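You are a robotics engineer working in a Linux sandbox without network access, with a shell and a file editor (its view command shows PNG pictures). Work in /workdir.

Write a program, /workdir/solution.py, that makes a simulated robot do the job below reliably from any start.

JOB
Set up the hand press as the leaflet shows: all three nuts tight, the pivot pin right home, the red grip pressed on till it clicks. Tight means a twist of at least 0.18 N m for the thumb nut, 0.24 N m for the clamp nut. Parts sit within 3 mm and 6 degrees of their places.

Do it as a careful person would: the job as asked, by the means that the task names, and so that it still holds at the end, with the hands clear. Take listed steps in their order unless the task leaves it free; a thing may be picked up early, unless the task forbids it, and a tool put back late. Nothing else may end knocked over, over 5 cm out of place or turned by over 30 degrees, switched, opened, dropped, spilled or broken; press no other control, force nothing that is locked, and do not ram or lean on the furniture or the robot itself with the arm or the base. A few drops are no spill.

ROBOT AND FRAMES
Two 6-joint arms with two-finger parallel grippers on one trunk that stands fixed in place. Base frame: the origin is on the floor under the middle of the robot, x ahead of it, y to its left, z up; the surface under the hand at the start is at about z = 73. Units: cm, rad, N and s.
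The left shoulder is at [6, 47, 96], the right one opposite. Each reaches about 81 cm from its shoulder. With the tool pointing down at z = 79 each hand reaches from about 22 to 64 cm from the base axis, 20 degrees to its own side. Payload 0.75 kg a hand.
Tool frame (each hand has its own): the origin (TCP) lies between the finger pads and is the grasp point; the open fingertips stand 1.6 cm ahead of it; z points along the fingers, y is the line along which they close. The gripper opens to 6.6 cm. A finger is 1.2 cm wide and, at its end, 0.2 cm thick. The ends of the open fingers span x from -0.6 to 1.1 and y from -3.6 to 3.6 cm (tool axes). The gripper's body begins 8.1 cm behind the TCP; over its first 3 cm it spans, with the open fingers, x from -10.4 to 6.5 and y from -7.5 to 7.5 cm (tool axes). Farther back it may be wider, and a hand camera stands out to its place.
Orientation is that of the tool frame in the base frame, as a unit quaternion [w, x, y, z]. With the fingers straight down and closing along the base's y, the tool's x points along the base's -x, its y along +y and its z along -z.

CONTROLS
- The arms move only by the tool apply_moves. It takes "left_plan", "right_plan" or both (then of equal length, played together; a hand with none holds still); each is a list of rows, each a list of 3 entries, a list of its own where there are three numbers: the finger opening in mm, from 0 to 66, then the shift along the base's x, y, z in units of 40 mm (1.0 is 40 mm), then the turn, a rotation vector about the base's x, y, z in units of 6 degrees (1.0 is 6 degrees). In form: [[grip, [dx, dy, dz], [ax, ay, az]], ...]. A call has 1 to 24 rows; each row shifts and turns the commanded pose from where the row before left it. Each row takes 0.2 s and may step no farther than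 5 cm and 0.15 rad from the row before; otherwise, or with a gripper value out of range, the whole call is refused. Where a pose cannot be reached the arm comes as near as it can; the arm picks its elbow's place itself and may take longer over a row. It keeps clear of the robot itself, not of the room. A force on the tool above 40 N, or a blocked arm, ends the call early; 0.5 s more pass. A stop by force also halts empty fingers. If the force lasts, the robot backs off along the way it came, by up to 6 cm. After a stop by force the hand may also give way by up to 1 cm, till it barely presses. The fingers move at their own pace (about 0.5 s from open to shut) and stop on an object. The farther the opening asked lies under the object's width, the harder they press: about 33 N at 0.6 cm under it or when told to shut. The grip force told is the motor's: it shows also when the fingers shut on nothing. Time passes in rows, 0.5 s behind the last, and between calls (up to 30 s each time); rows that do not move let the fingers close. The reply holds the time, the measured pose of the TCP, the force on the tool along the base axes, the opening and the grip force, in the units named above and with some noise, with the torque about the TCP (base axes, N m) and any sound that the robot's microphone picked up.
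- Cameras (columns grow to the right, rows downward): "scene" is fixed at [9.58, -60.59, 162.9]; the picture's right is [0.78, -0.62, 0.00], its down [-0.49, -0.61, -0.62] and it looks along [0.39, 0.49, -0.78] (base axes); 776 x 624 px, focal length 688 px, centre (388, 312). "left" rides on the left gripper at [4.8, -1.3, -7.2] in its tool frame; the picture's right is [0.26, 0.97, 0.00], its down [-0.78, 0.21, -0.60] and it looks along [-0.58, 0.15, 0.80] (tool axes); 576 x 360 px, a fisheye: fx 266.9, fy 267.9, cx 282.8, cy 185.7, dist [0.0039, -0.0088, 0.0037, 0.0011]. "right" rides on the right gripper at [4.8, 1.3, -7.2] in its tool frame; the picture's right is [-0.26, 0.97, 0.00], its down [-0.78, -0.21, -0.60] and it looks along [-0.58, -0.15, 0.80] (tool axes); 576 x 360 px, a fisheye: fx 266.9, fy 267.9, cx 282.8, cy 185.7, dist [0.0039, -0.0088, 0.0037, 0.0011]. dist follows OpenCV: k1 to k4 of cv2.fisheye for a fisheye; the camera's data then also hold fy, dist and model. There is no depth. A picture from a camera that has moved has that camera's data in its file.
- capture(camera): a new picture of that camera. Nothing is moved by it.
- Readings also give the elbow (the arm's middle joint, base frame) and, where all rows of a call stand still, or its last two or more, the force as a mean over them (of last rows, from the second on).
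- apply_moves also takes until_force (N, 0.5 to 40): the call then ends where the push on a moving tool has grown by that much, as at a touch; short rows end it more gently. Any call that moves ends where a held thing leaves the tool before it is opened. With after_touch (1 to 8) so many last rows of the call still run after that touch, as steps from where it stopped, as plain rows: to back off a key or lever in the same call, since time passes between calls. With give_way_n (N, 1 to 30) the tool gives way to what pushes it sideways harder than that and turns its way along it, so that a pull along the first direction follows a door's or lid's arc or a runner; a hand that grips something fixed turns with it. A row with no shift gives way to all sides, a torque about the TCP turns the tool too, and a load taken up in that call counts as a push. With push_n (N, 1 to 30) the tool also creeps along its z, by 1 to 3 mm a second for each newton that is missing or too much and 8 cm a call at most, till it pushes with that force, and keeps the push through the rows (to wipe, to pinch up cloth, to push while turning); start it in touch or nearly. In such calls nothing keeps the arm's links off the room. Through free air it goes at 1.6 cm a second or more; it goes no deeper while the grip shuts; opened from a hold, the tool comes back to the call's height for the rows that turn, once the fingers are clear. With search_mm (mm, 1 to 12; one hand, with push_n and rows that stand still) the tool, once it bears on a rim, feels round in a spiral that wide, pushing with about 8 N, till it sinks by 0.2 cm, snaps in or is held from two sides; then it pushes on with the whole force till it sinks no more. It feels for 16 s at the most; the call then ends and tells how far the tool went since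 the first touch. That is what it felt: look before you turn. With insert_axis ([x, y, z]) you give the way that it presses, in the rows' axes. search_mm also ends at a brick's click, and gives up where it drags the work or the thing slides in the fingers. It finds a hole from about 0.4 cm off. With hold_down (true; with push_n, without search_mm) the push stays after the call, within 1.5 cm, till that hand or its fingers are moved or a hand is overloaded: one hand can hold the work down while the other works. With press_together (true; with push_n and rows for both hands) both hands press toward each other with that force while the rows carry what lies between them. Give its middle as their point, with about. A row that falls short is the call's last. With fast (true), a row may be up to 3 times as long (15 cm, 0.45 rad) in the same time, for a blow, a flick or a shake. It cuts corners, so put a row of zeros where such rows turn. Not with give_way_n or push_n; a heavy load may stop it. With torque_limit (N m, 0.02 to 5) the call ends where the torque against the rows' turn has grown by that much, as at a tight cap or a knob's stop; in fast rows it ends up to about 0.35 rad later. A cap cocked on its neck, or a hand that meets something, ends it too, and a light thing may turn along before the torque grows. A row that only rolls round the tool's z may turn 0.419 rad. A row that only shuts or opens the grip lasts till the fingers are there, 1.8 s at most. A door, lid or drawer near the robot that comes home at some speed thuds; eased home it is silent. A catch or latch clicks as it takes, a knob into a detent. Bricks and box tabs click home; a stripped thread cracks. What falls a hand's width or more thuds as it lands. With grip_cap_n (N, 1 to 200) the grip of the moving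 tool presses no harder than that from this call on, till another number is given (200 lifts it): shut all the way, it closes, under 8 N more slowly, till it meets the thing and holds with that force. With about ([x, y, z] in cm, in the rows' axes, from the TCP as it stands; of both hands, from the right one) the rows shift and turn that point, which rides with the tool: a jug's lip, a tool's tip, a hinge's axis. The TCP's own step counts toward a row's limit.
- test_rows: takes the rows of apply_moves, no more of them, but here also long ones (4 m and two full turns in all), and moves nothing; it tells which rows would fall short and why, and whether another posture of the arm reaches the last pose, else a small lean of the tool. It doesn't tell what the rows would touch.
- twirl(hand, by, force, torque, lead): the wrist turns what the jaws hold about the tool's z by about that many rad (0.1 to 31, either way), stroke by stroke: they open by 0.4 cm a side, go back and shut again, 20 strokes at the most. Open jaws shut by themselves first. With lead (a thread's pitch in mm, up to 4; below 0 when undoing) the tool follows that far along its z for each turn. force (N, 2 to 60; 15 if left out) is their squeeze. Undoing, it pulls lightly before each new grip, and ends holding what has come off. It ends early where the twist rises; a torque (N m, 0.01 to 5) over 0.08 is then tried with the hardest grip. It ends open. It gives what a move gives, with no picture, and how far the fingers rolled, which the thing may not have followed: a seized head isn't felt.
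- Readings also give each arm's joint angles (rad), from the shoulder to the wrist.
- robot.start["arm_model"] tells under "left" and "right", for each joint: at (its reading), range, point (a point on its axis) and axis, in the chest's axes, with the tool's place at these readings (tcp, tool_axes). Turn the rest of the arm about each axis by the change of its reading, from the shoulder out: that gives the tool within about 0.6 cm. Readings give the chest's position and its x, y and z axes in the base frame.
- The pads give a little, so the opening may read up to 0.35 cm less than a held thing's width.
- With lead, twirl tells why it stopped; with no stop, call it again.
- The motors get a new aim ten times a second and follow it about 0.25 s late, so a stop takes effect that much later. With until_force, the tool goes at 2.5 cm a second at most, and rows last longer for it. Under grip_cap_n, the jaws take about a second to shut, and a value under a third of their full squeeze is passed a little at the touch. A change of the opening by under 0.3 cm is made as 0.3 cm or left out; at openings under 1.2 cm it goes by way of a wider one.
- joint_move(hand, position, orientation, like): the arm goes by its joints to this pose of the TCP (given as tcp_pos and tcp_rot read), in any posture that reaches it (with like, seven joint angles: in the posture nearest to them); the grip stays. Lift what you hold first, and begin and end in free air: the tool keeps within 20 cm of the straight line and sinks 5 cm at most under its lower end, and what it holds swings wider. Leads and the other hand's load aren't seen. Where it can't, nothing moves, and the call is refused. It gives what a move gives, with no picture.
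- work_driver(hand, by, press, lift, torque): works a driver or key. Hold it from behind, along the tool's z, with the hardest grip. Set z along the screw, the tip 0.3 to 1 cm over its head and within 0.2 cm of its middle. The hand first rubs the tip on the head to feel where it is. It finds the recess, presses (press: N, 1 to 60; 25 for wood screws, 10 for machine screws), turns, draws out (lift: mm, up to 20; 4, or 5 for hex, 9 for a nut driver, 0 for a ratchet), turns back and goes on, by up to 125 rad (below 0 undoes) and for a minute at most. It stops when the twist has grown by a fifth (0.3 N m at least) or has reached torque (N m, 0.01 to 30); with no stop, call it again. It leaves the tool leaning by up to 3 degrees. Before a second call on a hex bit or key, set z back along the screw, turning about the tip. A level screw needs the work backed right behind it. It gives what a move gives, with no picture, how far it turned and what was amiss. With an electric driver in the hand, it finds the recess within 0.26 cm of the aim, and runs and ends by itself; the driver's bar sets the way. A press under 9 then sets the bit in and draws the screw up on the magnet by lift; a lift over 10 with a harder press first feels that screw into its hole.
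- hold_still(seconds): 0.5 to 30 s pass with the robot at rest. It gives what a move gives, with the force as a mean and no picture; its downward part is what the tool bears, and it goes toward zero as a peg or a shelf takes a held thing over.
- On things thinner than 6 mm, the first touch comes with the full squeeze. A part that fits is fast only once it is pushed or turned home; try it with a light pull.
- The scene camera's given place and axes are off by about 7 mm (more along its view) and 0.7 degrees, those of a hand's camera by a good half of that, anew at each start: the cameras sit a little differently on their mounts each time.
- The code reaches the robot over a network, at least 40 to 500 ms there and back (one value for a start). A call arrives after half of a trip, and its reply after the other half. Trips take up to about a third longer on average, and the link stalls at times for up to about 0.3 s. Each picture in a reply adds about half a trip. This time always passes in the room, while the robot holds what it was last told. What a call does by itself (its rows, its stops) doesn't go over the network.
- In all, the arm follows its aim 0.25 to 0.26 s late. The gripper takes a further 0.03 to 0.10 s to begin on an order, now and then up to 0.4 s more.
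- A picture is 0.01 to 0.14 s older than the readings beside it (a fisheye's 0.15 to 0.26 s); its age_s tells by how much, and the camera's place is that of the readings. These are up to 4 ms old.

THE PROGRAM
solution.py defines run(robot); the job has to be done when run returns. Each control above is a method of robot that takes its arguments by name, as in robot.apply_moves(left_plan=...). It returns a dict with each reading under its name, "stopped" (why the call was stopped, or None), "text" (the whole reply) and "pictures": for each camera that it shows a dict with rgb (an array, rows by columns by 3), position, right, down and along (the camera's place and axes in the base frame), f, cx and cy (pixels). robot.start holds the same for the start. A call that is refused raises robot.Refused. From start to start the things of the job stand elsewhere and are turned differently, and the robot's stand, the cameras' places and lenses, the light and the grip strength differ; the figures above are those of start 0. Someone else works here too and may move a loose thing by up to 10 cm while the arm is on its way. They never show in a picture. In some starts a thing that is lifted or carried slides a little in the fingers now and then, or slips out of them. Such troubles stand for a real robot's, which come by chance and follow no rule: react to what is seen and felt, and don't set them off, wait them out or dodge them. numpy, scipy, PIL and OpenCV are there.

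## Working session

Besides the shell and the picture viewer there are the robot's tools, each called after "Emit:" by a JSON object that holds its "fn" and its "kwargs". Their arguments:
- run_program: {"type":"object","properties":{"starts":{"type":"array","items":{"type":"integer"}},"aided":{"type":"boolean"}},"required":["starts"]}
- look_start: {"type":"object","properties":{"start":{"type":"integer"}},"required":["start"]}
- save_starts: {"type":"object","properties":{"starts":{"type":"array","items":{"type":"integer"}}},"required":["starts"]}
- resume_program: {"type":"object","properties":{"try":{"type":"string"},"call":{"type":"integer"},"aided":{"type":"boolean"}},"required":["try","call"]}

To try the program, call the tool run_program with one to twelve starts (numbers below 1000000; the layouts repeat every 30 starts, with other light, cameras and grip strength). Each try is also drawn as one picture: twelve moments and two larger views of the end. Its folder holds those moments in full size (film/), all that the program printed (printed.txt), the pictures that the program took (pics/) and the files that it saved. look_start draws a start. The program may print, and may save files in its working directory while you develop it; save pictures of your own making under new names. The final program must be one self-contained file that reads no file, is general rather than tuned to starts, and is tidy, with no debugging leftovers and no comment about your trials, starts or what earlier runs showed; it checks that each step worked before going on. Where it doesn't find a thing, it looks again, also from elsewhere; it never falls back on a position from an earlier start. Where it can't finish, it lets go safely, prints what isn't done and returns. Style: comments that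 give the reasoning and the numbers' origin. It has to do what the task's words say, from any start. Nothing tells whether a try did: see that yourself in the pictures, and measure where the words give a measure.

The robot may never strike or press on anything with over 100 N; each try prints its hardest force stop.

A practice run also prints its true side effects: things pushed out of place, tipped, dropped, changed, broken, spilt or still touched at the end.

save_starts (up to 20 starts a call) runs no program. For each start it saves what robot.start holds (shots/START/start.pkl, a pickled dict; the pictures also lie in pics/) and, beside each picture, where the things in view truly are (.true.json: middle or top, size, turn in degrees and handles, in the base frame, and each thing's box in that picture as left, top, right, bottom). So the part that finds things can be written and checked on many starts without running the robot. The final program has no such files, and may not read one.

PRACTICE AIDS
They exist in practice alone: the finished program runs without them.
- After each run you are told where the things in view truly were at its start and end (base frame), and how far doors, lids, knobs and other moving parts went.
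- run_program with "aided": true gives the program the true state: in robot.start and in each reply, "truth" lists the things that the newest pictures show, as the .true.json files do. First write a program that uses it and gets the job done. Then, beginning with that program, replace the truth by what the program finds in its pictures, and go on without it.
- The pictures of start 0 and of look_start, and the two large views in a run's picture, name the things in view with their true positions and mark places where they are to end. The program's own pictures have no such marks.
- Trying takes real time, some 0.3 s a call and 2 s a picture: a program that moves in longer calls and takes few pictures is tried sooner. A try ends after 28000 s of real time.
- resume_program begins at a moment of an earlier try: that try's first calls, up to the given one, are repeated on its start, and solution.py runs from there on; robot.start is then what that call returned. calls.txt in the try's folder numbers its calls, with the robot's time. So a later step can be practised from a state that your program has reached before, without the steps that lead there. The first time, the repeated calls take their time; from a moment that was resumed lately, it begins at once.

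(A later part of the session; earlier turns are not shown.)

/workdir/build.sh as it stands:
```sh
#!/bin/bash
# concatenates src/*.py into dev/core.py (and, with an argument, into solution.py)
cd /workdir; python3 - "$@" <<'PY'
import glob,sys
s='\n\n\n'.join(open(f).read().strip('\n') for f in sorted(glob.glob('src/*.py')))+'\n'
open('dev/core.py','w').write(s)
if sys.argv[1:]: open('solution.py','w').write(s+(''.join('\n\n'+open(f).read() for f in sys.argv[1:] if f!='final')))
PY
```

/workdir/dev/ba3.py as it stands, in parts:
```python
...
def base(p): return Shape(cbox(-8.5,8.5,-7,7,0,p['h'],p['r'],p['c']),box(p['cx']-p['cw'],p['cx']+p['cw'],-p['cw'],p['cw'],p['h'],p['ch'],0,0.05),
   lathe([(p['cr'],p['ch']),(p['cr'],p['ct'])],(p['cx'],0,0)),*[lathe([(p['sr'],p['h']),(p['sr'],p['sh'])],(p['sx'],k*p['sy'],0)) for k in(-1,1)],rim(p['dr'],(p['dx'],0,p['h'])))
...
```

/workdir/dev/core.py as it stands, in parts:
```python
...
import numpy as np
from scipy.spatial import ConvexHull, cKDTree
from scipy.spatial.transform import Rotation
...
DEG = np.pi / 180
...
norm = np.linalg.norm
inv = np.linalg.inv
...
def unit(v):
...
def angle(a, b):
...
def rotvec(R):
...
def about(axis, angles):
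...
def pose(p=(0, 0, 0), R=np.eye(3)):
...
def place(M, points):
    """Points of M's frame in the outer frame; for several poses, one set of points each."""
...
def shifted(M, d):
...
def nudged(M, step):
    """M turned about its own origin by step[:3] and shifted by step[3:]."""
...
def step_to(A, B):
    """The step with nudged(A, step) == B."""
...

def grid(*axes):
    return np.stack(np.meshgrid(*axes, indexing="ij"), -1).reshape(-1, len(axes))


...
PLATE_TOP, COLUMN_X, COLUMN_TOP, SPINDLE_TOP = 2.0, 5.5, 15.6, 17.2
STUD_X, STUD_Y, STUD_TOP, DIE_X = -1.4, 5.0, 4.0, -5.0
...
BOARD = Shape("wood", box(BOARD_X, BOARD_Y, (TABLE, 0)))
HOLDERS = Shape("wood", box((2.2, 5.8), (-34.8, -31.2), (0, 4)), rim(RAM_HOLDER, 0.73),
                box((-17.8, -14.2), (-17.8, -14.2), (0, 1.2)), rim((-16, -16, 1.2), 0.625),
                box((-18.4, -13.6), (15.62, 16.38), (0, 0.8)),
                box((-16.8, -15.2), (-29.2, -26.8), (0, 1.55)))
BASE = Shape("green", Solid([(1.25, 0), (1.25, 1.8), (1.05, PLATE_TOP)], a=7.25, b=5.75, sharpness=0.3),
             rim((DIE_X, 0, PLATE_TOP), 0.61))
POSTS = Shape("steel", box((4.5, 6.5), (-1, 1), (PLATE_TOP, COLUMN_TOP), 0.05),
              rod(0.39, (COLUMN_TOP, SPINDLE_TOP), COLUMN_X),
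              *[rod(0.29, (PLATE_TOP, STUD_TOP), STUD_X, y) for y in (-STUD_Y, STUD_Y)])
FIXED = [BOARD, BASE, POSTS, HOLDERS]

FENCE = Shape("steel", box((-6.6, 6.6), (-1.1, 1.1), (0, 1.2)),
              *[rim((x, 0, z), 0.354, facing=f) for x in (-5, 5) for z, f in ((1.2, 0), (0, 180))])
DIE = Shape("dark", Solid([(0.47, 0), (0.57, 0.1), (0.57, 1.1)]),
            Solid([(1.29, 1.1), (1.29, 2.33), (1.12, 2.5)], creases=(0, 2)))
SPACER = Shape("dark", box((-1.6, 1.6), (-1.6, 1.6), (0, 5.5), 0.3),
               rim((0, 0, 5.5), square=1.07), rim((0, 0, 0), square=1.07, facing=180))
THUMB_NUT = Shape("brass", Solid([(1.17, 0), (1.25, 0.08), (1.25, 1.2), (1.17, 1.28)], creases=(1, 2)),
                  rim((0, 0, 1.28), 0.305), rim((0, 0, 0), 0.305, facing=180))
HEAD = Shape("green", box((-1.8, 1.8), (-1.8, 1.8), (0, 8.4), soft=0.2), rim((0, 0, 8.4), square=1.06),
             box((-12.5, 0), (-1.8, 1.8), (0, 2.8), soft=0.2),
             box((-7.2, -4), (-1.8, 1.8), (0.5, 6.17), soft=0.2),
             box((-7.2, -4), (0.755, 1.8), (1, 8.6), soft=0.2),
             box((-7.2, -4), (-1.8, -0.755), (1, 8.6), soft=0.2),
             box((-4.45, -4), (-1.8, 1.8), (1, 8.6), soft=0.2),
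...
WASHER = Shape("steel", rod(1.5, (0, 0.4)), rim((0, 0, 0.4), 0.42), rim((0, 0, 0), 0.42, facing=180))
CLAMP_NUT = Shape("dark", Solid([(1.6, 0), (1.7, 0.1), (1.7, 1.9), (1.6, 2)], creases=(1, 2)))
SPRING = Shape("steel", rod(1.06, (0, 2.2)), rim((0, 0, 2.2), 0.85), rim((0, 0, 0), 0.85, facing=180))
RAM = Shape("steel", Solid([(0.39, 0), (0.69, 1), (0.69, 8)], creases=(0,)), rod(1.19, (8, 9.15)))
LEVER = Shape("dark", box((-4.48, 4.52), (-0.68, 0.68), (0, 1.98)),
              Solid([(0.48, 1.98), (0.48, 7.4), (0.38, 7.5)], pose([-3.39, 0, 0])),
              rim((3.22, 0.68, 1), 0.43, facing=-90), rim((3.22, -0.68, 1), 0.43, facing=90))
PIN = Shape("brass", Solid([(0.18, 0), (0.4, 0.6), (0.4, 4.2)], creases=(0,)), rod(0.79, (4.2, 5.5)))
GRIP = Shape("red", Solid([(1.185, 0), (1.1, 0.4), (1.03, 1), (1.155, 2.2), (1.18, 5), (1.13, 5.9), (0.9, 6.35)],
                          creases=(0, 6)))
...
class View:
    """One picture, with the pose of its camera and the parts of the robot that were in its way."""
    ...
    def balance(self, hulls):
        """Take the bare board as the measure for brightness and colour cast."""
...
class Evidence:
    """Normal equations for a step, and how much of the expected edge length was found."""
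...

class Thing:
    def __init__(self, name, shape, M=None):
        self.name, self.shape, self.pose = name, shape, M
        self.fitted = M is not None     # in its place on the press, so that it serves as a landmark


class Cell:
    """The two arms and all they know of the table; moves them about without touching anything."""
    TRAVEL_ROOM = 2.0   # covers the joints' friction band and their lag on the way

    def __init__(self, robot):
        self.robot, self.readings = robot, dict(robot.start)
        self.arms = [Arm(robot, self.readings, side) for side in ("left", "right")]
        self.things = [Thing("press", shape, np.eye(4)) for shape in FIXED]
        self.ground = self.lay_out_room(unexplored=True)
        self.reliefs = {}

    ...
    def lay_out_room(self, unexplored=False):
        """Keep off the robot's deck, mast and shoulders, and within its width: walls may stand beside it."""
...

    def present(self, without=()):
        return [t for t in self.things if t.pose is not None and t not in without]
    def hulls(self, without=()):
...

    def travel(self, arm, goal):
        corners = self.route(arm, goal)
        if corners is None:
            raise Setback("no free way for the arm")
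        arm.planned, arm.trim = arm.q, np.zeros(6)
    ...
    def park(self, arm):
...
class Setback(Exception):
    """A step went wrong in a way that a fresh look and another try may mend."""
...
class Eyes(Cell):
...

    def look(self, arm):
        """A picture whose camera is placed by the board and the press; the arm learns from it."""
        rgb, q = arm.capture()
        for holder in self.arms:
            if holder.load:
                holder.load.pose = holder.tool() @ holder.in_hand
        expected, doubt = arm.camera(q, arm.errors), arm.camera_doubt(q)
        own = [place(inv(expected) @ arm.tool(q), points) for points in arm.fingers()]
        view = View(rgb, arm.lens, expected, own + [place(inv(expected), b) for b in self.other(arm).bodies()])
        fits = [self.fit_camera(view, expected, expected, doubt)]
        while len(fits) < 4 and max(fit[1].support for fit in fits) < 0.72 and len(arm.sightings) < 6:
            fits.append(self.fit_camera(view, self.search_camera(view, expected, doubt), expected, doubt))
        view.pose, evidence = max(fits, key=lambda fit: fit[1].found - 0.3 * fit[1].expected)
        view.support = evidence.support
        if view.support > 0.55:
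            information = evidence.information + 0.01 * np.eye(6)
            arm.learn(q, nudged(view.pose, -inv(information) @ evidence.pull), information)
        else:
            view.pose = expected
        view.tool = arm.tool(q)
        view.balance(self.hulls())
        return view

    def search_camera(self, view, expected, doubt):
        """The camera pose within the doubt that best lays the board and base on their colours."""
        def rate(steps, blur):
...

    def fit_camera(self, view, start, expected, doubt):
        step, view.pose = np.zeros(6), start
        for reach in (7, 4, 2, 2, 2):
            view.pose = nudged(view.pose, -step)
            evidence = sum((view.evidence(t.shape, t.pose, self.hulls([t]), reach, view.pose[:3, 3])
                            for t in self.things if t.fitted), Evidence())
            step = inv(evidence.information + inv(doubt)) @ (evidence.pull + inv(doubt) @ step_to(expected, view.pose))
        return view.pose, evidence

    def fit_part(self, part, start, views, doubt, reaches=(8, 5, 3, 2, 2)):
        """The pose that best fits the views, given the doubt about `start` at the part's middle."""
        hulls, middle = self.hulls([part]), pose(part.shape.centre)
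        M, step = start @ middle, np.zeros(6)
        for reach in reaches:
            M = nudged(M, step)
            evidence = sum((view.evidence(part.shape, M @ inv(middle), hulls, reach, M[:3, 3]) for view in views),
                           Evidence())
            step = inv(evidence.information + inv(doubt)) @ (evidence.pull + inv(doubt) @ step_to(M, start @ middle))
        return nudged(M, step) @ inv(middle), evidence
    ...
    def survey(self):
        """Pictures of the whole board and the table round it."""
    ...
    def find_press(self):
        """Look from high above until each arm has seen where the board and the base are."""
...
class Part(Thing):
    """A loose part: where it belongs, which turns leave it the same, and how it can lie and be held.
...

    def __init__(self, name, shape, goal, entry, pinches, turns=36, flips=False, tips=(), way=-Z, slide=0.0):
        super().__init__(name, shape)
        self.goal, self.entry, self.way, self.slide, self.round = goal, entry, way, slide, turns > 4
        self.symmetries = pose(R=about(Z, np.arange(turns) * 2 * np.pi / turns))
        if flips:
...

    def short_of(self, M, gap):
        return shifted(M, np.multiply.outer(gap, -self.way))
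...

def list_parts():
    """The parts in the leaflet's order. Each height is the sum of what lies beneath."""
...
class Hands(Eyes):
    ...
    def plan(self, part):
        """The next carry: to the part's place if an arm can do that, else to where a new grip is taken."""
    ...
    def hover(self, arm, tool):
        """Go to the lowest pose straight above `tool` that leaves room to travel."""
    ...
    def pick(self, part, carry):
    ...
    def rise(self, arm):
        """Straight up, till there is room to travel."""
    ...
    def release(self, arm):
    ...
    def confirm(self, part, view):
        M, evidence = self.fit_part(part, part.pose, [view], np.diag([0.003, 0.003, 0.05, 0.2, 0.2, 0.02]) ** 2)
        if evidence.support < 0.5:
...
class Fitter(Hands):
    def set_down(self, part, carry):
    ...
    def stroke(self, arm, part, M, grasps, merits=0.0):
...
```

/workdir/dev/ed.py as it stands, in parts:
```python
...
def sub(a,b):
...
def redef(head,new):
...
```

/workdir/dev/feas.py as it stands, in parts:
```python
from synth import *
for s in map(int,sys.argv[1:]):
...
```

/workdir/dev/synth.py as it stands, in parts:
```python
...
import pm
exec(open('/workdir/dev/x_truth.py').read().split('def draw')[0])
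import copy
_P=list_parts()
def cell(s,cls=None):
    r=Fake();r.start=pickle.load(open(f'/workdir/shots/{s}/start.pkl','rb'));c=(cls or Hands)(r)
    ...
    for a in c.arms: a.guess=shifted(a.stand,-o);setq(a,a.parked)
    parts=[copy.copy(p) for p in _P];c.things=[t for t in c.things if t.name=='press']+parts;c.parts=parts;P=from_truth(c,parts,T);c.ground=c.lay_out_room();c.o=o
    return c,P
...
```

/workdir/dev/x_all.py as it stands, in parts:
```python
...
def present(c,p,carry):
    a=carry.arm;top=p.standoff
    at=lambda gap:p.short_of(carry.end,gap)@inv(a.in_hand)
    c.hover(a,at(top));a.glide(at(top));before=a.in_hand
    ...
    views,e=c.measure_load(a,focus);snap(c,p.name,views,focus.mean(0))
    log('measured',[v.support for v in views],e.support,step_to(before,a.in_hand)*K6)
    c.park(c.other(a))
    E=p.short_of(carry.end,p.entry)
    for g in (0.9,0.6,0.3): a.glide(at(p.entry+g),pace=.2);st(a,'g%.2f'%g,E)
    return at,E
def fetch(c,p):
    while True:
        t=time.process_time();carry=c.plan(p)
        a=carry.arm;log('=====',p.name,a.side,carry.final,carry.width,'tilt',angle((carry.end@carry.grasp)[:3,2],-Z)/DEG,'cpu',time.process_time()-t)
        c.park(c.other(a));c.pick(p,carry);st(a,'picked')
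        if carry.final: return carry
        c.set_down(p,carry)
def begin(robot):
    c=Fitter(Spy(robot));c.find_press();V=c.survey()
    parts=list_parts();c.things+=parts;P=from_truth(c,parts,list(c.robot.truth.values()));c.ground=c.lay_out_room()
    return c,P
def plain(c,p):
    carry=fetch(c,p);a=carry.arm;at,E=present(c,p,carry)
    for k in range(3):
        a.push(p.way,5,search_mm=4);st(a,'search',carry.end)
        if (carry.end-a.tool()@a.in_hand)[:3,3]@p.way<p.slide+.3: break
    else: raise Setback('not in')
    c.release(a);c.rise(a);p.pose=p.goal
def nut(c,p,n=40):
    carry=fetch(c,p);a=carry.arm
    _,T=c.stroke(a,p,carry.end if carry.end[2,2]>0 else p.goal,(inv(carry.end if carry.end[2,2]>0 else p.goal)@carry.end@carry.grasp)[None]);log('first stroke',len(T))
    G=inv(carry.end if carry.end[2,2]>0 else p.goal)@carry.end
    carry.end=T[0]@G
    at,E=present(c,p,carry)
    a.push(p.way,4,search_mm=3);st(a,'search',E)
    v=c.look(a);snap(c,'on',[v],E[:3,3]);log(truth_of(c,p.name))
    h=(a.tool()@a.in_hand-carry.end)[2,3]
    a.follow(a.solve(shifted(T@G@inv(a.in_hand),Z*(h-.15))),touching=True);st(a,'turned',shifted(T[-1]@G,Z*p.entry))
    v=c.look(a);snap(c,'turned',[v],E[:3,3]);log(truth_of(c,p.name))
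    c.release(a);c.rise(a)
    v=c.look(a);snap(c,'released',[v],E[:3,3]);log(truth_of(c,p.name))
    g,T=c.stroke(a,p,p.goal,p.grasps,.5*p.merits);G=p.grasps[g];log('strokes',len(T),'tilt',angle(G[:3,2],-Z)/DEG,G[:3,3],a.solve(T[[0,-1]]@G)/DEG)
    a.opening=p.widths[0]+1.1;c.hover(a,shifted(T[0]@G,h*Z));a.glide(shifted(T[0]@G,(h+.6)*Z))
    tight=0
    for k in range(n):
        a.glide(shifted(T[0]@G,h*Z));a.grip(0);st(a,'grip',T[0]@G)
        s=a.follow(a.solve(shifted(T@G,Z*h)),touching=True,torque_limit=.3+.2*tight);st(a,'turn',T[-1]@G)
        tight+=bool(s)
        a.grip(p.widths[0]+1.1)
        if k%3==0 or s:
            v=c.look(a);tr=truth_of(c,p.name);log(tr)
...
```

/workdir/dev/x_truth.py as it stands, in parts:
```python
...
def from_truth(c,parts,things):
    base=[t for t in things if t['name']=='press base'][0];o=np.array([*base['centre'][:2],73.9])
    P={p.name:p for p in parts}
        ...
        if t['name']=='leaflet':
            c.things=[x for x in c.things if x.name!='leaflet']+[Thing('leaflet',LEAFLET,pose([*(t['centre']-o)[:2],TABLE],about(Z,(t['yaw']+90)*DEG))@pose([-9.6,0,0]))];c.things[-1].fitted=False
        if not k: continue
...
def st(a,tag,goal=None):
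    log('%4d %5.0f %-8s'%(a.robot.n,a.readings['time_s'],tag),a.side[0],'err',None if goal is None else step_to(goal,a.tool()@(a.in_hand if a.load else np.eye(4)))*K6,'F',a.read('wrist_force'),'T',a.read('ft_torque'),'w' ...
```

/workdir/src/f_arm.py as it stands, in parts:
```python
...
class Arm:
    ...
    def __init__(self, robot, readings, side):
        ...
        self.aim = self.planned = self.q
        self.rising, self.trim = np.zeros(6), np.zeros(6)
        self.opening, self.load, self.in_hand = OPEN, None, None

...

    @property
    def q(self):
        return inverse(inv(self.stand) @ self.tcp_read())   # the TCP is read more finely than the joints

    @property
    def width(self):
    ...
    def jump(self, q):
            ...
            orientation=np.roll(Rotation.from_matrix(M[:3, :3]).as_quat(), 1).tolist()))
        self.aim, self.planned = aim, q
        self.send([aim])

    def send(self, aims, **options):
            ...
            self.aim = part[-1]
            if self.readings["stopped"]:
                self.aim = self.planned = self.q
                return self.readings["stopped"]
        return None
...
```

```bash
cd /workdir
grep -i -h 'sound\|click\|crack\|thud' runs/018*/log.txt | head; sed -n 55,62p runs/018_start0/calls.txt | cut -c1-200; ./py - <<'E'
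from replay import *
for i,(n,kw,o) in enumerate(calls('018_start0')):
    if 54<=i<=60:
        print(i,n,{k:(len(v),np.sum([r[1] for r in v],0)*4,v[0][0]) if 'plan' in k else v for k,v in kw.items()},o.get('right_tcp_pos'),o.get('right_wrist_force'),o.get('right_gripper_width'),o.get('stopped'))
    if i==60: print(o.keys());break
E
```

```text
55 128.2 s capture
56 130.8 s apply_moves
57 131.9 s apply_moves
58 132.9 s apply_moves
59 133.9 s apply_moves
60 135.7 s apply_moves
61 138.8 s apply_moves
62 141.8 s apply_moves
54 apply_moves {'right_plan': (12, array([ -7.08, -16.23,  -7.14]), np.float64(48.5))} [41.54, -25.48, 78.3] [9.3, 6.1, -4.1] 4.81 None
55 capture {'camera': 'right'} None None None None
56 apply_moves {'right_plan': (8, array([-0.46, -0.27, -5.12]), np.float64(48.5))} [41.75, -25.48, 75.59] [-3.2, -2.3, 24.2] 4.8 None
57 apply_moves {'right_plan': (2, array([ 0.11, -0.15,  0.02]), np.float64(48.5))} [41.78, -25.48, 75.6] [-10.5, -4.0, 20.3] 4.8 None
58 apply_moves {'right_plan': (1, array([ 0.12, -0.14, -0.09]), np.float64(48.5))} [41.8, -25.49, 75.6] [-12.7, -3.8, 19.6] 4.75 None
59 apply_moves {'right_plan': (2, array([0., 0., 0.]), 0), 'grip_cap_n': 200} [41.96, -25.75, 75.59] [-1.2, -1.6, 0.2] 2.83 stopped in row 1 (right hand): the force on the tool passed its limit at 40 N (the readings are from after the stop); the commanded pose is now the measured one
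60 apply_moves {'right_plan': (5, array([ 1.24, -0.02,  8.04]), 0)} [42.78, -25.95, 82.37] [0.6, -0.4, -7.7] 2.43 None
dict_keys(['stopped', 'time_s', 'left_tcp_pos', 'left_tcp_rot', 'left_wrist_force', 'left_ft_torque', 'left_gripper_width', 'left_grasp_force', 'left_joint angles', 'left_elbow', 'right_tcp_pos', 'right_tcp_rot', 'right_wrist_force', 'right_ft_torque', 'right_gripper_width', 'right_grasp_force', 'right_joint angles', 'right_elbow', "right joints allow a turn about the tool's z of", 'chest position', 'chest axes', 'stops so far', 'truth', 'pictures'])
```

```bash
cd /workdir && cat > dev/x_tq.py <<'E'
def old(run):
    with open(f'/workdir/runs/{run}/calls.pkl','rb') as f:
        while True:
            try: yield pickle.load(f)
            except EOFError: return
def run(robot):
    r=Spy(robot);C=list(old('018_start0'));rows=C[178][1]['right_plan']+C[179][1]['right_plan']
    for i,row in enumerate(rows):
      for half in range(2 if i>5 else 1):
        f=.5 if i>5 else 1
        o=r.apply_moves(right_plan=[[0,[x*f for x in row[1]],[x*f for x in row[2]]]])
        T={t['name']:t for t in o['truth'] if t['name']!='thumb nut' or t['centre'][1]<0}
        z=Rotation.from_quat(np.roll(o['right_tcp_rot'],-1)).as_matrix()[:,2]
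        log(i,'%.1f'%(row[2][2]*6*f),'t6 %.2f'%(z@o['right_ft_torque']),o['right_ft_torque'][2],o['right_gripper_width'],o['right_grasp_force'],[(*T[k]['centre'][:2],T[k]['yaw']) for k in('press base','thumb nut')])
      if o['right_gripper_width']<2: break
E
./build.sh dev/x_log.py dev/x_tq.py
```

```text
(no output)
```

Emit:
{"fn": "resume_program", "kwargs": {"try": "018_start0", "call": 177, "aided": true}}

```text
start 0: the program ran to its end; ended at 502 s after 40 calls; force stops 1, the hardest at 40 N; side effects: press nut is still touched; picture: runs/019_start0/film.png
truly, at the start (base frame, cm): lower die middle [46.7, -17.2, 75.1], turned 100.0 degrees; guide fence middle [31.4, -1.8, 74.5], turned 38.0 degrees; square spacer middle [54.0, 5.8, 76.6], turned -37.0 degrees; press head middle [53.7, 15.6, 78.2], turned 112.0 degrees; thick washer middle [34.5, 8.5, 74.9], turned -90.0 degrees; return spring middle [62.1, -39.2, 75.0], turned 162.0 degrees; press ram middle [61.8, -30.6, 78.5], turned -141.0 degrees; press lever middle [53.3, -31.8, 77.6], turned -85.0 degrees; pivot pin middle [34.5, -36.1, 75.5], turned -44.0 degrees; thumb nut middle [40.9, 11.2, 74.5], turned 126.0 degrees; thumb nut middle [41.6, -25.5, 74.5], turned 13.0 degrees; clamp nut middle [30.5, 27.4, 74.9], turned -167.0 degrees; lever grip middle [47.8, -27.4, 77.1], turned 4.0 degrees; press base middle [50.5, -7.5, 82.5], turned -90.0 degrees; press work board middle [45.5, -7.5, 75.4], turned -90.0 degrees; leaflet middle [77.8, -33.0, 86.3], turned -91.0 degrees
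truly, at the end (base frame, cm): lower die middle [46.8, -17.1, 75.1], turned 100.0 degrees; guide fence middle [48.8, -7.6, 76.5], turned 87.0 degrees; square spacer middle [54.1, 5.9, 76.6], turned -36.0 degrees; press head middle [53.8, 15.7, 78.2], turned 112.0 degrees; thick washer middle [34.6, 8.6, 74.9], turned -90.0 degrees; return spring middle [62.2, -39.1, 75.0], turned 162.0 degrees; press ram middle [61.9, -30.5, 78.5], turned -141.0 degrees; press lever middle [53.4, -31.7, 77.6], turned -85.0 degrees; pivot pin middle [34.6, -36.1, 75.5], turned -36.0 degrees; thumb nut middle [41.0, 11.3, 74.5], turned 126.0 degrees; thumb nut middle [48.6, -12.7, 77.7], turned 54.0 degrees; clamp nut middle [30.6, 27.5, 74.9], turned -167.0 degrees; lever grip middle [47.9, -27.3, 77.1], turned 4.0 degrees; press base middle [50.2, -7.8, 82.5], turned -92.0 degrees; press work board middle [45.6, -7.4, 75.4], turned -90.0 degrees; leaflet middle [77.8, -33.0, 86.3], turned -91.0 degrees
```

```bash
cd /workdir && ls -d runs/019*; ./lg runs/019*/log.txt | cut -c1-150
```

```text
runs/019_start0
0 -0.1 t6 -0.07 -0.13 2.43 33.1 [(50.5, -7.6, -91.0), (49.0, -12.5, 102.0)]
1 -6.1 t6 -0.11 0.17 2.43 33.0 [(50.5, -7.6, -91.0), (49.0, -12.5, 96.0)]
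2 -6.0 t6 -0.12 0.24 2.43 32.9 [(50.5, -7.6, -91.0), (49.0, -12.5, 90.0)]
3 -6.0 t6 -0.11 0.26 2.43 33.2 [(50.5, -7.6, -91.0), (49.0, -12.5, 84.0)]
4 -6.0 t6 -0.12 0.26 2.43 33.3 [(50.5, -7.6, -91.0), (49.0, -12.5, 78.0)]
5 -5.9 t6 -0.05 0.24 2.43 33.4 [(50.5, -7.6, -91.0), (49.0, -12.5, 73.0)]
6 -3.0 t6 -0.12 0.26 2.43 33.0 [(50.5, -7.6, -91.0), (49.0, -12.5, 71.0)]
6 -3.0 t6 -0.16 0.28 2.43 32.7 [(50.5, -7.6, -91.0), (49.0, -12.5, 71.0)]
7 -3.0 t6 -0.05 0.17 2.42 32.9 [(50.5, -7.6, -91.0), (49.0, -12.5, 71.0)]
7 -3.0 t6 -0.01 0.14 2.38 33.1 [(50.5, -7.6, -91.0), (49.0, -12.5, 71.0)]
8 -3.0 t6 0.01 0.05 2.37 33.2 [(50.5, -7.6, -91.0), (49.0, -12.5, 71.0)]
8 -3.0 t6 -0.14 0.25 2.34 33.4 [(50.5, -7.6, -91.0), (49.0, -12.5, 71.0)]
9 -3.0 t6 -0.14 0.3 2.33 33.2 [(50.5, -7.6, -91.0), (49.0, -12.5, 70.0)]
9 -3.0 t6 -0.14 0.31 2.33 33.1 [(50.5, -7.6, -91.0), (49.0, -12.5, 67.0)]
10 -3.0 t6 -0.19 0.37 2.33 33.0 [(50.5, -7.6, -91.0), (49.0, -12.5, 65.0)]
10 -3.0 t6 -0.23 0.41 2.33 32.9 [(50.5, -7.6, -91.0), (49.0, -12.5, 63.0)]
11 -3.1 t6 -0.34 0.46 2.34 33.5 [(50.5, -7.6, -91.0), (49.0, -12.5, 62.0)]
11 -3.1 t6 -0.31 0.47 2.35 33.5 [(50.5, -7.6, -91.0), (49.0, -12.5, 60.0)]
12 -3.1 t6 -0.30 0.48 2.35 33.1 [(50.5, -7.6, -91.0), (49.0, -12.5, 60.0)]
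12 -3.1 t6 -0.34 0.55 2.37 32.8 [(50.5, -7.6, -91.0), (49.0, -12.5, 58.0)]
13 -1.5 t6 -0.30 0.53 2.38 33.1 [(50.5, -7.6, -91.0), (49.0, -12.5, 57.0)]
13 -1.5 t6 -0.35 0.55 2.38 33.1 [(50.5, -7.6, -91.0), (49.0, -12.5, 57.0)]
14 -1.5 t6 -0.34 0.46 2.38 33.0 [(50.5, -7.6, -91.0), (49.0, -12.6, 57.0)]
14 -1.5 t6 -0.23 0.38 2.4 32.9 [(50.4, -7.6, -91.0), (49.0, -12.6, 56.0)]
15 -1.5 t6 -0.28 0.37 2.4 32.9 [(50.4, -7.6, -91.0), (48.9, -12.6, 56.0)]
15 -1.5 t6 -0.27 0.38 2.38 32.8 [(50.4, -7.6, -91.0), (48.9, -12.6, 56.0)]
16 -1.5 t6 -0.24 0.35 2.38 32.9 [(50.4, -7.6, -91.0), (48.9, -12.6, 55.0)]
16 -1.5 t6 -0.18 0.23 2.37 32.5 [(50.4, -7.7, -91.0), (48.8, -12.6, 55.0)]
17 -1.5 t6 -0.01 0.12 2.35 32.7 [(50.3, -7.7, -92.0), (48.7, -12.7, 55.0)]
17 -1.5 t6 -0.06 0.11 2.34 32.9 [(50.2, -7.7, -92.0), (48.7, -12.7, 55.0)]
18 -1.6 t6 -0.06 0.07 2.33 33.1 [(50.2, -7.7, -92.0), (48.7, -12.7, 55.0)]
18 -1.6 t6 -0.04 0.04 2.29 32.9 [(50.2, -7.7, -92.0), (48.7, -12.7, 55.0)]
19 -3.1 t6 -0.13 0.21 2.29 33.5 [(50.2, -7.7, -92.0), (48.7, -12.7, 55.0)]
19 -3.1 t6 -0.16 0.3 2.26 33.0 [(50.2, -7.7, -92.0), (48.7, -12.7, 55.0)]
20 -3.1 t6 -0.17 0.31 2.28 32.6 [(50.2, -7.7, -92.0), (48.7, -12.7, 54.0)]
20 -3.1 t6 -0.14 0.26 2.25 33.8 [(50.2, -7.7, -92.0), (48.7, -12.7, 54.0)]
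21 -3.1 t6 -0.06 0.23 2.21 32.9 [(50.2, -7.7, -92.0), (48.6, -12.7, 54.0)]
21 -3.1 t6 -0.08 0.15 2.16 33.4 [(50.2, -7.7, -92.0), (48.6, -12.7, 54.0)]
22 -3.0 t6 0.03 0.1 2.07 32.6 [(50.2, -7.7, -92.0), (48.6, -12.7, 54.0)]
22 -3.0 t6 0.02 0.11 1.99 33.1 [(50.2, -7.8, -92.0), (48.6, -12.7, 54.0)]
```

```bash
cd /workdir && cat > dev/x_tq.py <<'E'
def old(run):
    with open(f'/workdir/runs/{run}/calls.pkl','rb') as f:
        while True:
            try: yield pickle.load(f)
            except EOFError: return
def run(robot):
    r=Spy(robot);C=list(old('018_start0'));rows=C[178][1]['right_plan'][1:]+C[179][1]['right_plan']
    c=Fitter(r.__class__.__new__(Spy)) if 0 else None
    R=lambda o:Rotation.from_quat(np.roll(o['right_tcp_rot'],-1)).as_matrix()
    R0=R(robot.start);cum=-np.cumsum([x[2][2]*6 for x in rows])
    def go(plan,**kw):
        o=r.apply_moves(right_plan=plan,**kw)
        T={t['name']:t for t in o['truth'] if t['name']!='thumb nut' or t['centre'][1]<0};a=-rotvec(R(o)@R0.T)[2]/DEG
        log(kw,'hand %.1f'%a,'t6 %.2f'%(R(o)[:,2]@o['right_ft_torque']),o['right_ft_torque'][2],o['right_gripper_width'],o['right_tcp_pos'],[(*T[k]['centre'][:2],T[k]['yaw']) for k in('press base','thumb nut')])
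        return a
    a=0
    for lim in (.02,.05,.08,.12,.16,.2):
        i=np.searchsorted(cum,a);a=go(rows[i:i+(12 if a<20 else 4)],torque_limit=lim)
E
./build.sh dev/x_log.py dev/x_tq.py
```

```text
(no output)
```

Emit:
{"fn": "resume_program", "kwargs": {"try": "018_start0", "call": 177, "aided": true}}

```text
start 0: the program ran to its end; ended at 474 s after 6 calls; force stops 0; side effects: press fence is still touched; press nut is still touched; picture: runs/020_start0/film.png
truly, at the start (base frame, cm): lower die middle [46.7, -17.2, 75.1], turned 100.0 degrees; guide fence middle [31.4, -1.8, 74.5], turned 38.0 degrees; square spacer middle [54.0, 5.8, 76.6], turned -37.0 degrees; press head middle [53.7, 15.6, 78.2], turned 112.0 degrees; thick washer middle [34.5, 8.5, 74.9], turned -90.0 degrees; return spring middle [62.1, -39.2, 75.0], turned 162.0 degrees; press ram middle [61.8, -30.6, 78.5], turned -141.0 degrees; press lever middle [53.3, -31.8, 77.6], turned -85.0 degrees; pivot pin middle [34.5, -36.1, 75.5], turned -44.0 degrees; thumb nut middle [40.9, 11.2, 74.5], turned 126.0 degrees; thumb nut middle [41.6, -25.5, 74.5], turned 13.0 degrees; clamp nut middle [30.5, 27.4, 74.9], turned -167.0 degrees; lever grip middle [47.8, -27.4, 77.1], turned 4.0 degrees; press base middle [50.5, -7.5, 82.5], turned -90.0 degrees; press work board middle [45.5, -7.5, 75.4], turned -90.0 degrees; leaflet middle [77.8, -33.0, 86.3], turned -91.0 degrees
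truly, at the end (base frame, cm): lower die middle [46.8, -17.1, 75.1], turned 100.0 degrees; guide fence middle [49.1, -7.5, 76.5], turned 89.0 degrees; square spacer middle [54.1, 5.9, 76.6], turned -36.0 degrees; press head middle [53.8, 15.7, 78.2], turned 112.0 degrees; thick washer middle [34.6, 8.6, 74.9], turned -90.0 degrees; return spring middle [62.2, -39.1, 75.0], turned 162.0 degrees; press ram middle [61.9, -30.5, 78.5], turned -141.0 degrees; press lever middle [53.4, -31.7, 77.6], turned -85.0 degrees; pivot pin middle [34.6, -36.1, 75.5], turned -37.0 degrees; thumb nut middle [41.0, 11.3, 74.5], turned 126.0 degrees; thumb nut middle [49.0, -12.5, 77.7], turned 29.0 degrees; clamp nut middle [30.6, 27.5, 74.9], turned -167.0 degrees; lever grip middle [47.9, -27.3, 77.1], turned 4.0 degrees; press base middle [50.5, -7.6, 82.5], turned -91.0 degrees; press work board middle [45.6, -7.4, 75.4], turned -90.0 degrees; leaflet middle [77.8, -33.0, 86.3], turned -91.0 degrees
```

```bash
cd /workdir && ./lg runs/020*/log.txt | cut -c1-220
```

```text
 TEXT 1 | @3: the torque grew by the amount asked
{'torque_limit': 0.02} hand 14.0 t6 0.13 -0.23 2.43 [49.34, -12.86, 79.4] [(50.5, -7.6, -91.0), (49.0, -12.5, 88.0)]
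 TEXT 2 | @3: the torque grew by the amount asked
{'torque_limit': 0.05} hand 24.6 t6 0.18 -0.27 2.43 [49.34, -12.89, 79.35] [(50.5, -7.6, -91.0), (49.0, -12.5, 77.0)]
{'torque_limit': 0.08} hand 46.8 t6 -0.16 0.23 2.35 [49.4, -12.76, 79.1] [(50.5, -7.6, -91.0), (49.0, -12.5, 72.0)]
{'torque_limit': 0.12} hand 71.3 t6 -0.24 0.26 2.34 [49.43, -12.92, 78.94] [(50.5, -7.6, -91.0), (49.0, -12.5, 50.0)]
{'torque_limit': 0.16} hand 86.1 t6 -0.35 0.26 2.34 [49.44, -13.05, 78.85] [(50.5, -7.6, -91.0), (49.0, -12.5, 36.0)]
{'torque_limit': 0.2} hand 105.0 t6 -0.23 0.22 2.42 [49.69, -13.1, 78.8] [(50.5, -7.6, -91.0), (49.0, -12.5, 29.0)]
```

```bash
cd /workdir && tail -3 runs/020_start0/calls.txt; ./py - <<'E'
from ed import *
sub('from scipy.spatial import ConvexHull','from scipy.linalg import block_diag\nfrom scipy.spatial import ConvexHull')
redef('class Thing:','''
class Thing:
    """Anything on the table. Once fitted, it sits on its `host`, ideally in the pose `seat`."""

    def __init__(self, name, shape, M=None, host=None, seat=np.eye(4)):
        self.name, self.shape, self.pose, self.host, self.seat = name, shape, M, host, seat
        self.fitted = M is not None and host is not None

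    @property
    def goal(self):
        return self.host.pose @ self.seat
''')
sub('''        self.things = [Thing("press", shape, np.eye(4)) for shape in FIXED]
''','''        self.board, self.base = Thing("board", BOARD, np.eye(4)), Thing("base", BASE, np.eye(4))
        self.landmarks = [self.board, Thing("holders", HOLDERS, np.eye(4), self.board),
                          self.base, Thing("posts", POSTS, np.eye(4), self.base)]
        self.parts = list_parts(self.base)
        self.things = self.landmarks + self.parts
        self.base_doubt = planar_doubt(0.1, 0.02)
''')
sub('FIXED = [BOARD, BASE, POSTS, HOLDERS]\n','')
sub('''    def present(self, without=()):''','''    def move(self, thing, M):
        for other in self.things:
            if other.fitted and other.host is thing:
                self.move(other, M @ inv(thing.pose) @ other.pose)
        thing.pose = M

    def jostle(self):
        """The base stands loose on the board; a few newtons slide it."""
        self.base_doubt = planar_doubt(2, 0.3)

    def present(self, without=()):''')
sub('''def grid(*axes):''','''def planar_doubt(degrees, shift):
    """The covariance of a step for a thing that keeps lying flat."""
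    return np.diag([2e-4, 2e-4, degrees * DEG, shift, shift, 2e-3]) ** 2


def grid(*axes):''')
redef('    def look(','''
    def look(self, arm):
        """A picture whose camera is placed by the board and the base; the arm learns from it."""
        rgb, q = arm.capture()
        for holder in self.arms:
            if holder.load:
                holder.load.pose = holder.tool() @ holder.in_hand
        expected, doubt = arm.camera(q, arm.errors), arm.camera_doubt(q)
        own = [place(inv(expected) @ arm.tool(q), points) for points in arm.fingers()]
        view = View(rgb, arm.lens, expected, own + [place(inv(expected), b) for b in self.other(arm).bodies()])
        fits = [self.fit_camera(view, expected, expected, doubt)]
        while len(fits) < 4 and max(fit[0].support for fit in fits) < 0.72 and len(arm.sightings) < 6:
            fits.append(self.fit_camera(view, self.search_camera(view, expected, doubt), expected, doubt))
        evidence, (camera, base), covariance = max(fits, key=lambda fit: fit[0].found - 0.3 * fit[0].expected)
        view.pose, view.support = expected, evidence.support
        if view.support > 0.55:
            view.pose, self.base_doubt = camera, covariance[6:, 6:] + planar_doubt(0.03, 0.005)
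            self.move(self.base, pose(base[:3, 3] * [1, 1, 0], about(Z, rotvec(base[:3, :3])[2])))
            # Take out what the arm knew before, so that it isn't counted twice.
            news = inv(covariance[:6, :6]) - inv(doubt) + 0.01 * np.eye(6)
            arm.learn(q, nudged(camera, inv(news) @ inv(doubt) @ step_to(expected, camera)), news)
        view.tool = arm.tool(q)
        view.balance(self.hulls())
        return view
''')
redef('    def fit_camera(','''
    def fit_camera(self, view, start, expected, doubt):
        """Fit the camera and the base together. Returns the evidence, both poses and their covariance."""
        before, prior = np.array([expected, self.base.pose]), inv(block_diag(doubt, self.base_doubt))
        poses, step = np.array([start, self.base.pose]), np.zeros(12)
        for reach in (7, 4, 2, 2, 2):
            view.pose, base = poses = nudged(poses, step.reshape(2, 6))
            self.move(self.base, base)
            eye, lever, evidence = view.pose[:3, 3], np.eye(6), Evidence(0, 0)
            lever[3:, :3] = np.cross(eye - base[:3, 3], np.eye(3))
            for t in self.landmarks:
                slopes = np.c_[-np.eye(6), lever * (self.base in (t, t.host))]
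                evidence += view.evidence(t.shape, t.pose, self.hulls([t]), reach, eye).through(slopes)
            covariance = inv(evidence.information + prior)
            step = covariance @ (evidence.pull + prior @ step_to(poses, before).ravel())
        self.move(self.base, before[1])
        return evidence, nudged(poses, step.reshape(2, 6)), covariance
''')
sub('''    @property
    def support(self):''','''    def through(self, slopes):
        return Evidence(slopes.T @ self.information @ slopes, slopes.T @ self.pull, self.found, self.expected)

    @property
    def support(self):''')
sub('''    def __init__(self, name, shape, goal, entry, pinches, turns=36, flips=False, tips=(), way=-Z, slide=0.0):
        super().__init__(name, shape)
        self.goal, self.entry, self.way, self.slide, self.round = goal, entry, way, slide, turns > 4
''','''    def __init__(self, name, shape, host, seat, entry, pinches, turns=36, flips=False, tips=(), slide=0.0):
        super().__init__(name, shape, None, host, seat)
        self.entry, self.slide, self.round = entry, slide, turns > 4
''')
sub('''    def short_of(self, M, gap):''','''    @property
    def way(self):
        return -self.goal[:3, 2]

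    def short_of(self, M, gap):''')
redef('def list_parts(','''
def list_parts(base):
    """The parts in the leaflet's order. Each height is the sum of what lies beneath."""
    def on_column(z):
        return base, pose([COLUMN_X, 0, z])

    def across(width, *heights):
        return [((0, 0, z), Y, width) for z in heights]

    def either_way(*pinches):
        return [(point, sign * closing, width) for point, closing, width in pinches for sign in (1, -1)]

    head = Part("head", HEAD, *on_column(7.5), 8.1,
                either_way(((-4.9, 0, 5.6), Y, 3.6), ((-5.6, 1, 5), X, 3.2), ((-5.6, -1, 5), X, 3.2),
                           ((0, 1, 7.6), X, 3.6), ((0, -1, 7.6), X, 3.6)), turns=1)
    lever = Part("lever", LEVER, head, pose([-9.02, 0, 6.2]), 2.4, either_way(((-0.5, 0, 1.15), Y, 1.36)),
                 turns=1, tips=[90 * X, -90 * X])
    return [
        Part("fence", FENCE, base, pose([STUD_X, 0, PLATE_TOP], about(Z, np.pi / 2)), 2.0,
             [((x, 0, z), Y, 2.2) for x in (0, -2.5, 2.5, -4, 4) for z in (0.8, 1.0)], turns=2, flips=True, tips=[90 * X]),
        Part("die", DIE, base, pose([DIE_X, 0, 0.9]), 1.1, across(2.58, 1.9, 2.1), tips=[90 * Y, 180 * Y]),
        Part("spacer", SPACER, *on_column(PLATE_TOP), 13.6,
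             across(3.2, 2.75, 4.3, 4.9) + [((0, 0, 4.5), unit(X + Y), 4.28)],
             turns=4, flips=True, tips=[90 * Y], slide=1.0),
        *[Part(f"{side} thumb nut", THUMB_NUT, base, pose([STUD_X, y, 3.2]), 0.8, across(2.45, 0.7, 0.8, 0.9, 1.0),
               flips=True, tips=[90 * Y])
          for side, y in (("left", STUD_Y), ("right", -STUD_Y))],
        head,
        Part("washer", WASHER, *on_column(15.9), 1.3, across(3.0, 0.2), flips=True, slide=0.8),
        Part("clamp nut", CLAMP_NUT, *on_column(16.3), 0.9, across(3.4, 1.0, 1.25), tips=[90 * Y]),
        Part("spring", SPRING, head, pose([-10.5, 0, 2.8]), 0.5, across(2.12, 1.3, 1.55), flips=True, tips=[90 * Y]),
        Part("ram", RAM, head, pose([-10.5, 0, -3]), 8.0, across(2.38, 8.4, 8.7), tips=[86 * Y]),
        lever,
        Part("pivot pin", PIN, head, pose([-5.8, 2.4, 7.2], about(X, np.pi / 2)), 4.2, across(1.58, 4.9, 5.2),
             tips=[84 * Y]),
        Part("red grip", GRIP, lever, pose([-3.39, 0, 2.7]), 4.8, across(2.33, 3.2, 4.6), tips=[90 * Y])]
''')
# sync handling
sub('''        self.rising, self.trim = np.zeros(6), np.zeros(6)
''','''        self.rising, self.trim, self.adrift = np.zeros(6), np.zeros(6), True
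''')
sub('''        self.aim, self.planned = aim, q
''','''        self.aim, self.planned, self.adrift = aim, q, False
''')
sub('''            if self.readings["stopped"]:
                self.aim = self.planned = self.q
                return''','''            if self.readings["stopped"] or "push_n" in options:
                # The robot has now moved its aim to about where the hand is.
                self.aim, self.planned, self.adrift = self.q, self.q, True
                return''')
sub('''    def travel(self, arm, goal):
''','''    def travel(self, arm, goal):
        if arm.adrift:
            arm.jump(arm.q)
''')
sub('''np.diag([0.003, 0.003, 0.05, 0.2, 0.2, 0.02]) ** 2''','planar_doubt(3, 0.2)')
E
python3 - <<'E'
import re
def rep(f,a,b):
    s=open(f).read();assert a in s,(f,a);open(f,'w').write(s.replace(a,b))
rep('/workdir/dev/synth.py',"_P=list_parts()\n","_B=Thing('base',BASE,np.eye(4));_P=pickle.dumps((_B,list_parts(_B)))\ndef _lp(base):\n    b,P=pickle.loads(_P)\n    for p,q in zip(P,_Q):\n        p.shape=q.shape\n        if p.host is b: p.host=base\n    return P\n_Q=list_parts(_B);core.list_parts=_lp\n")
rep('/workdir/dev/synth.py',"parts=[copy.copy(p) for p in _P];c.things=[t for t in c.things if t.name=='press']+parts;c.parts=parts;P=from_truth(c,parts,T)","P=from_truth(c,c.parts,T)")
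rep('/workdir/dev/x_truth.py',";c.things[-1].fitted=False","")
rep('/workdir/dev/x_all.py',"parts=list_parts();c.things+=parts;P=from_truth(c,parts,","P=from_truth(c,c.parts,")
E
cat >> dev/x_log.py <<'E'
SHAPES={k:v for k,v in globals().items() if isinstance(v,Shape)}
class _Out(pickle.Pickler):
    def persistent_id(s,o):
        if isinstance(o,Spy): return 'robot'
        if isinstance(o,type) and globals().get(o.__name__) is o and o.__module__==Spy.__module__: return o.__name__
        if isinstance(o,Shape): return [k for k,v in SHAPES.items() if v is o][0]
def checkpoint(c):
    c.reliefs={};n=c.robot.n;log('CHECKPOINT',n)
    with open('ck%d.pkl'%n,'wb') as f: _Out(f).dump(c)
def restore(robot,run,n):
    r=Spy(robot);r.n=n
    class In(pickle.Unpickler):
        def persistent_load(s,k): return r if k=='robot' else globals()[k]
    c=In(open(f'/workdir/runs/{run}/ck{n}.pkl','rb')).load()
    return c,{p.name:p for p in c.parts}
E
```

```text
181 469.6 s apply_moves
182 471.6 s apply_moves
183 473.9 s apply_moves
```

```bash
cd /workdir && python3 - <<'E'
s=open('dev/x_all.py').read()
s=s[:s.index('def fetch(')]+'''def fetch(c,p):
    for k in range(6):
        t=time.process_time();carry=c.plan(p)
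        a=carry.arm;log('=====',p.name,a.side,carry.final,carry.width,'tilt %.0f'%(angle((carry.end@carry.grasp)[:3,2],-Z)/DEG),'cpu',time.process_time()-t)
        c.park(c.other(a))
        try: c.pick(p,carry);st(a,'picked')
        except Setback as e:
            log('SETBACK',e);c.rise(a);c.look(a);c.park(a);c.look(a)
            from_truth(c,c.parts,[t for t in c.robot.truth.values() if t['name']=='press work board' or KEY.get(t['name']) and p.name.endswith(KEY[t['name']]) and t['foot_top_z'][0]<75.5]);continue
        if carry.final: return carry
        c.set_down(p,carry)
    raise Setback('fetch')
def begin(robot):
    c=Fitter(Spy(robot));c.find_press();V=c.survey()
    P=from_truth(c,c.parts,list(c.robot.truth.values()));c.ground=c.lay_out_room()
    return c,P
def left(p,carry): return (p.goal@carry.turn-carry.arm.tool()@carry.arm.in_hand)[:3,3]@p.way
def sink(c,p,carry,depth,push=3):
    a=carry.arm;c.jostle()
    for kw in ({},{'search_mm':3},{'search_mm':5}):
        before=1e9
        while before-left(p,carry)>.5 and left(p,carry)>depth:
            before=left(p,carry);a.push(p.way,push,**kw);st(a,'push%s'%kw.get('search_mm',''),p.goal@carry.turn);kw={}
        if left(p,carry)<=depth: return
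    raise Setback('not in')
def done(c,p,a):
    c.release(a);p.pose=p.goal;p.fitted=True;c.rise(a);checkpoint(c)
def plain(c,p):
    carry=fetch(c,p);present(c,p,carry);sink(c,p,carry,p.slide+.3);done(c,p,carry.arm)
def tq(c,a,p,tag):
    T=[t for t in c.robot.last_truth if t['name']=='press base']+[min([t for t in c.robot.last_truth if p.name.endswith(t['name'])],key=lambda t:norm(t['centre']-c.o-p.goal[:3,3]))]
    log(c.robot.n,tag,'t6 %.2f'%(a.tcp_read()[:3,2]@a.read('ft_torque')),'Tz',a.read('ft_torque')[2],'Fz',a.read('wrist_force')[2],'lag6 %.2f'%((a.aim-a.q)[5]/DEG),'w',a.width,'off',step_to(a.tool(a.planned),a.tool())[3:]*10,[(*np.round(t['centre']-c.o,1).tolist(),t['yaw']) for t in T])
    return T[-1]['foot_top_z'][0]-73.9-p.goal[2,3]
def nut(c,p):
    carry=fetch(c,p);a=carry.arm
    G=inv(p.goal)@carry.end
    _,T=c.stroke(a,p,p.goal,(G@carry.grasp)[None]);log('first stroke',len(T))
    carry.end=T[0]@G
    present(c,p,carry);sink(c,p,carry,p.entry-.12)
    h=left(p,carry);tq(c,a,p,'on')
    a.follow(a.solve(shifted(T@G@inv(a.in_hand),Z*(h-.15))),touching=True);tq(c,a,p,'first')
    c.release(a);c.rise(a)
    v=c.look(a);snap(c,'released',[v],p.goal[:3,3]);checkpoint(c)
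    return a,h
def run_down(c,p,a,h,until):
    g,T=c.stroke(a,p,p.goal,p.grasps,.5*p.merits);G=p.grasps[g];log('strokes',len(T),'tilt',angle(G[:3,2],-Z)/DEG,G[:3,3],a.solve(T[[0,-1]]@G)/DEG)
    a.opening=p.widths[0]+1.1;c.hover(a,shifted(T[0]@G,h*Z));a.glide(shifted(T[0]@G,(h+.6)*Z))
    for k in range(60):
        a.glide(shifted(T[0]@G,h*Z));a.grip(0)
        a.follow(a.solve(shifted(T@G,Z*h)),touching=True);h=tq(c,a,p,'turn%d'%k)
        a.grip(p.widths[0]+1.1)
        if h<until: break
        a.follow(a.solve(shifted(T[::-1]@G,Z*(h+.5))))
    p.pose=shifted(p.goal,h*Z);c.rise(a);c.jostle();c.look(a);log('base',step_to(np.eye(4),c.base.pose)*K6);checkpoint(c)
'''
s=s.replace("at=lambda gap:p.short_of(carry.end,gap)@inv(a.in_hand)","carry.turn=inv(p.goal)@carry.end\n    at=lambda gap:p.short_of(p.goal@carry.turn,gap)@inv(a.in_hand)").replace("E=p.short_of(carry.end,p.entry)","E=p.short_of(p.goal@carry.turn,p.entry)").replace("e.support,step_to(before,a.in_hand)*K6)","e.support,step_to(before,a.in_hand)*K6,'base',step_to(np.eye(4),c.base.pose)[2:5]*K6[2:5])").replace("a.glide(at(p.entry+g),pace=.2);st(a,'g%.2f'%g,E)","a.glide(at(p.entry+g),pace=.2)\n    st(a,'g.3',E)")
open('dev/x_all.py','w').write(s)
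s=open('dev/x_truth.py').read()
s=s.replace("base=[t for t in things if t['name']=='press base'][0];o=np.array([*base['centre'][:2],73.9])","base=[t for t in things if t['name']=='press work board'][0];o=c.o=np.array([base['centre'][0]+5,base['centre'][1],73.9])")
s=s.replace(",a.readings['stopped'] or '')",")")
open('dev/x_truth.py','w').write(s)
E
cat > dev/x_nut.py <<'E'
def run(robot):
    c,P=begin(robot)
    try:
        if c.o[0]>50 and c.o[1]<-5:
            plain(c,P['fence']);p=P['right thumb nut']
            a,h=nut(c,p);run_down(c,p,a,h,.15)
        elif c.o[1]<-5:
            for n in('spacer','head','washer'): plain(c,P[n])
            p=P['clamp nut'];a,h=nut(c,p);run_down(c,p,a,h,.15)
        else:
            for n in('die','spacer','head'): plain(c,P[n])
    except Setback as e: log('SETBACK',e)
E
./build.sh dev/x_log.py dev/x_truth.py dev/x_all.py dev/x_nut.py && ./py - <<'E'
from replay import *
t=time.process_time();c,V=replay('018_start2',Fitter);print([round(v.support,2) for v in V],time.process_time()-t,step_to(np.eye(4),c.base.pose)*K6,np.sqrt(np.diag(c.base_doubt))*K6)
E
./py feas.py 0 2 4 9
```

```text
[np.float64(0.82), np.float64(0.85), np.float64(0.78), np.float64(0.79), np.float64(0.87), np.float64(0.68), np.float64(0.82), np.float64(0.6), np.float64(0.82), np.float64(0.85), np.float64(0.78), np.float64(0.64), np.float64(0.62), np.float64(0.85)] 9.190640399000001 [ 0.    0.   -0.05 -0.17  0.08  0.  ] [0.04 0.04 0.06 0.12 0.14 0.07]
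 0 [50.5 -7.5] |fenc R18 |die R6 |spac R42 |nut L30 |nut R6 |head L0 R24 |wash R24 |nut L48 |spri R6 |ram R6 |leve R6 |pin R24 |grip R6 9.7s
 2 [45.5 -7.5] |fenc R42 |die R6 |spac L42 |nut L18 |nut R6 |head L66 |wash R18 |nut L42 |spri R0 |ram R6 |leve R0 |pin R18 |grip R0 5.1s
 4 [50.5  2.5] |fenc L36 |die R30 |spac L42 |nut L6 |nut R18 |head L36 |wash L30 |nut L30 |spri R18 |ram R24 |leve R0 L18 |pin R30 |grip R24 6.0s
 9 [50.5  2.5] |fenc L42 |die L24 |spac XXX |nut L6 |nut R18 |head L6 L36 |wash L30 |nut L30 |spri R36 |ram R24 |leve R18 L18 |pin R30 |grip R24 128.3s
```

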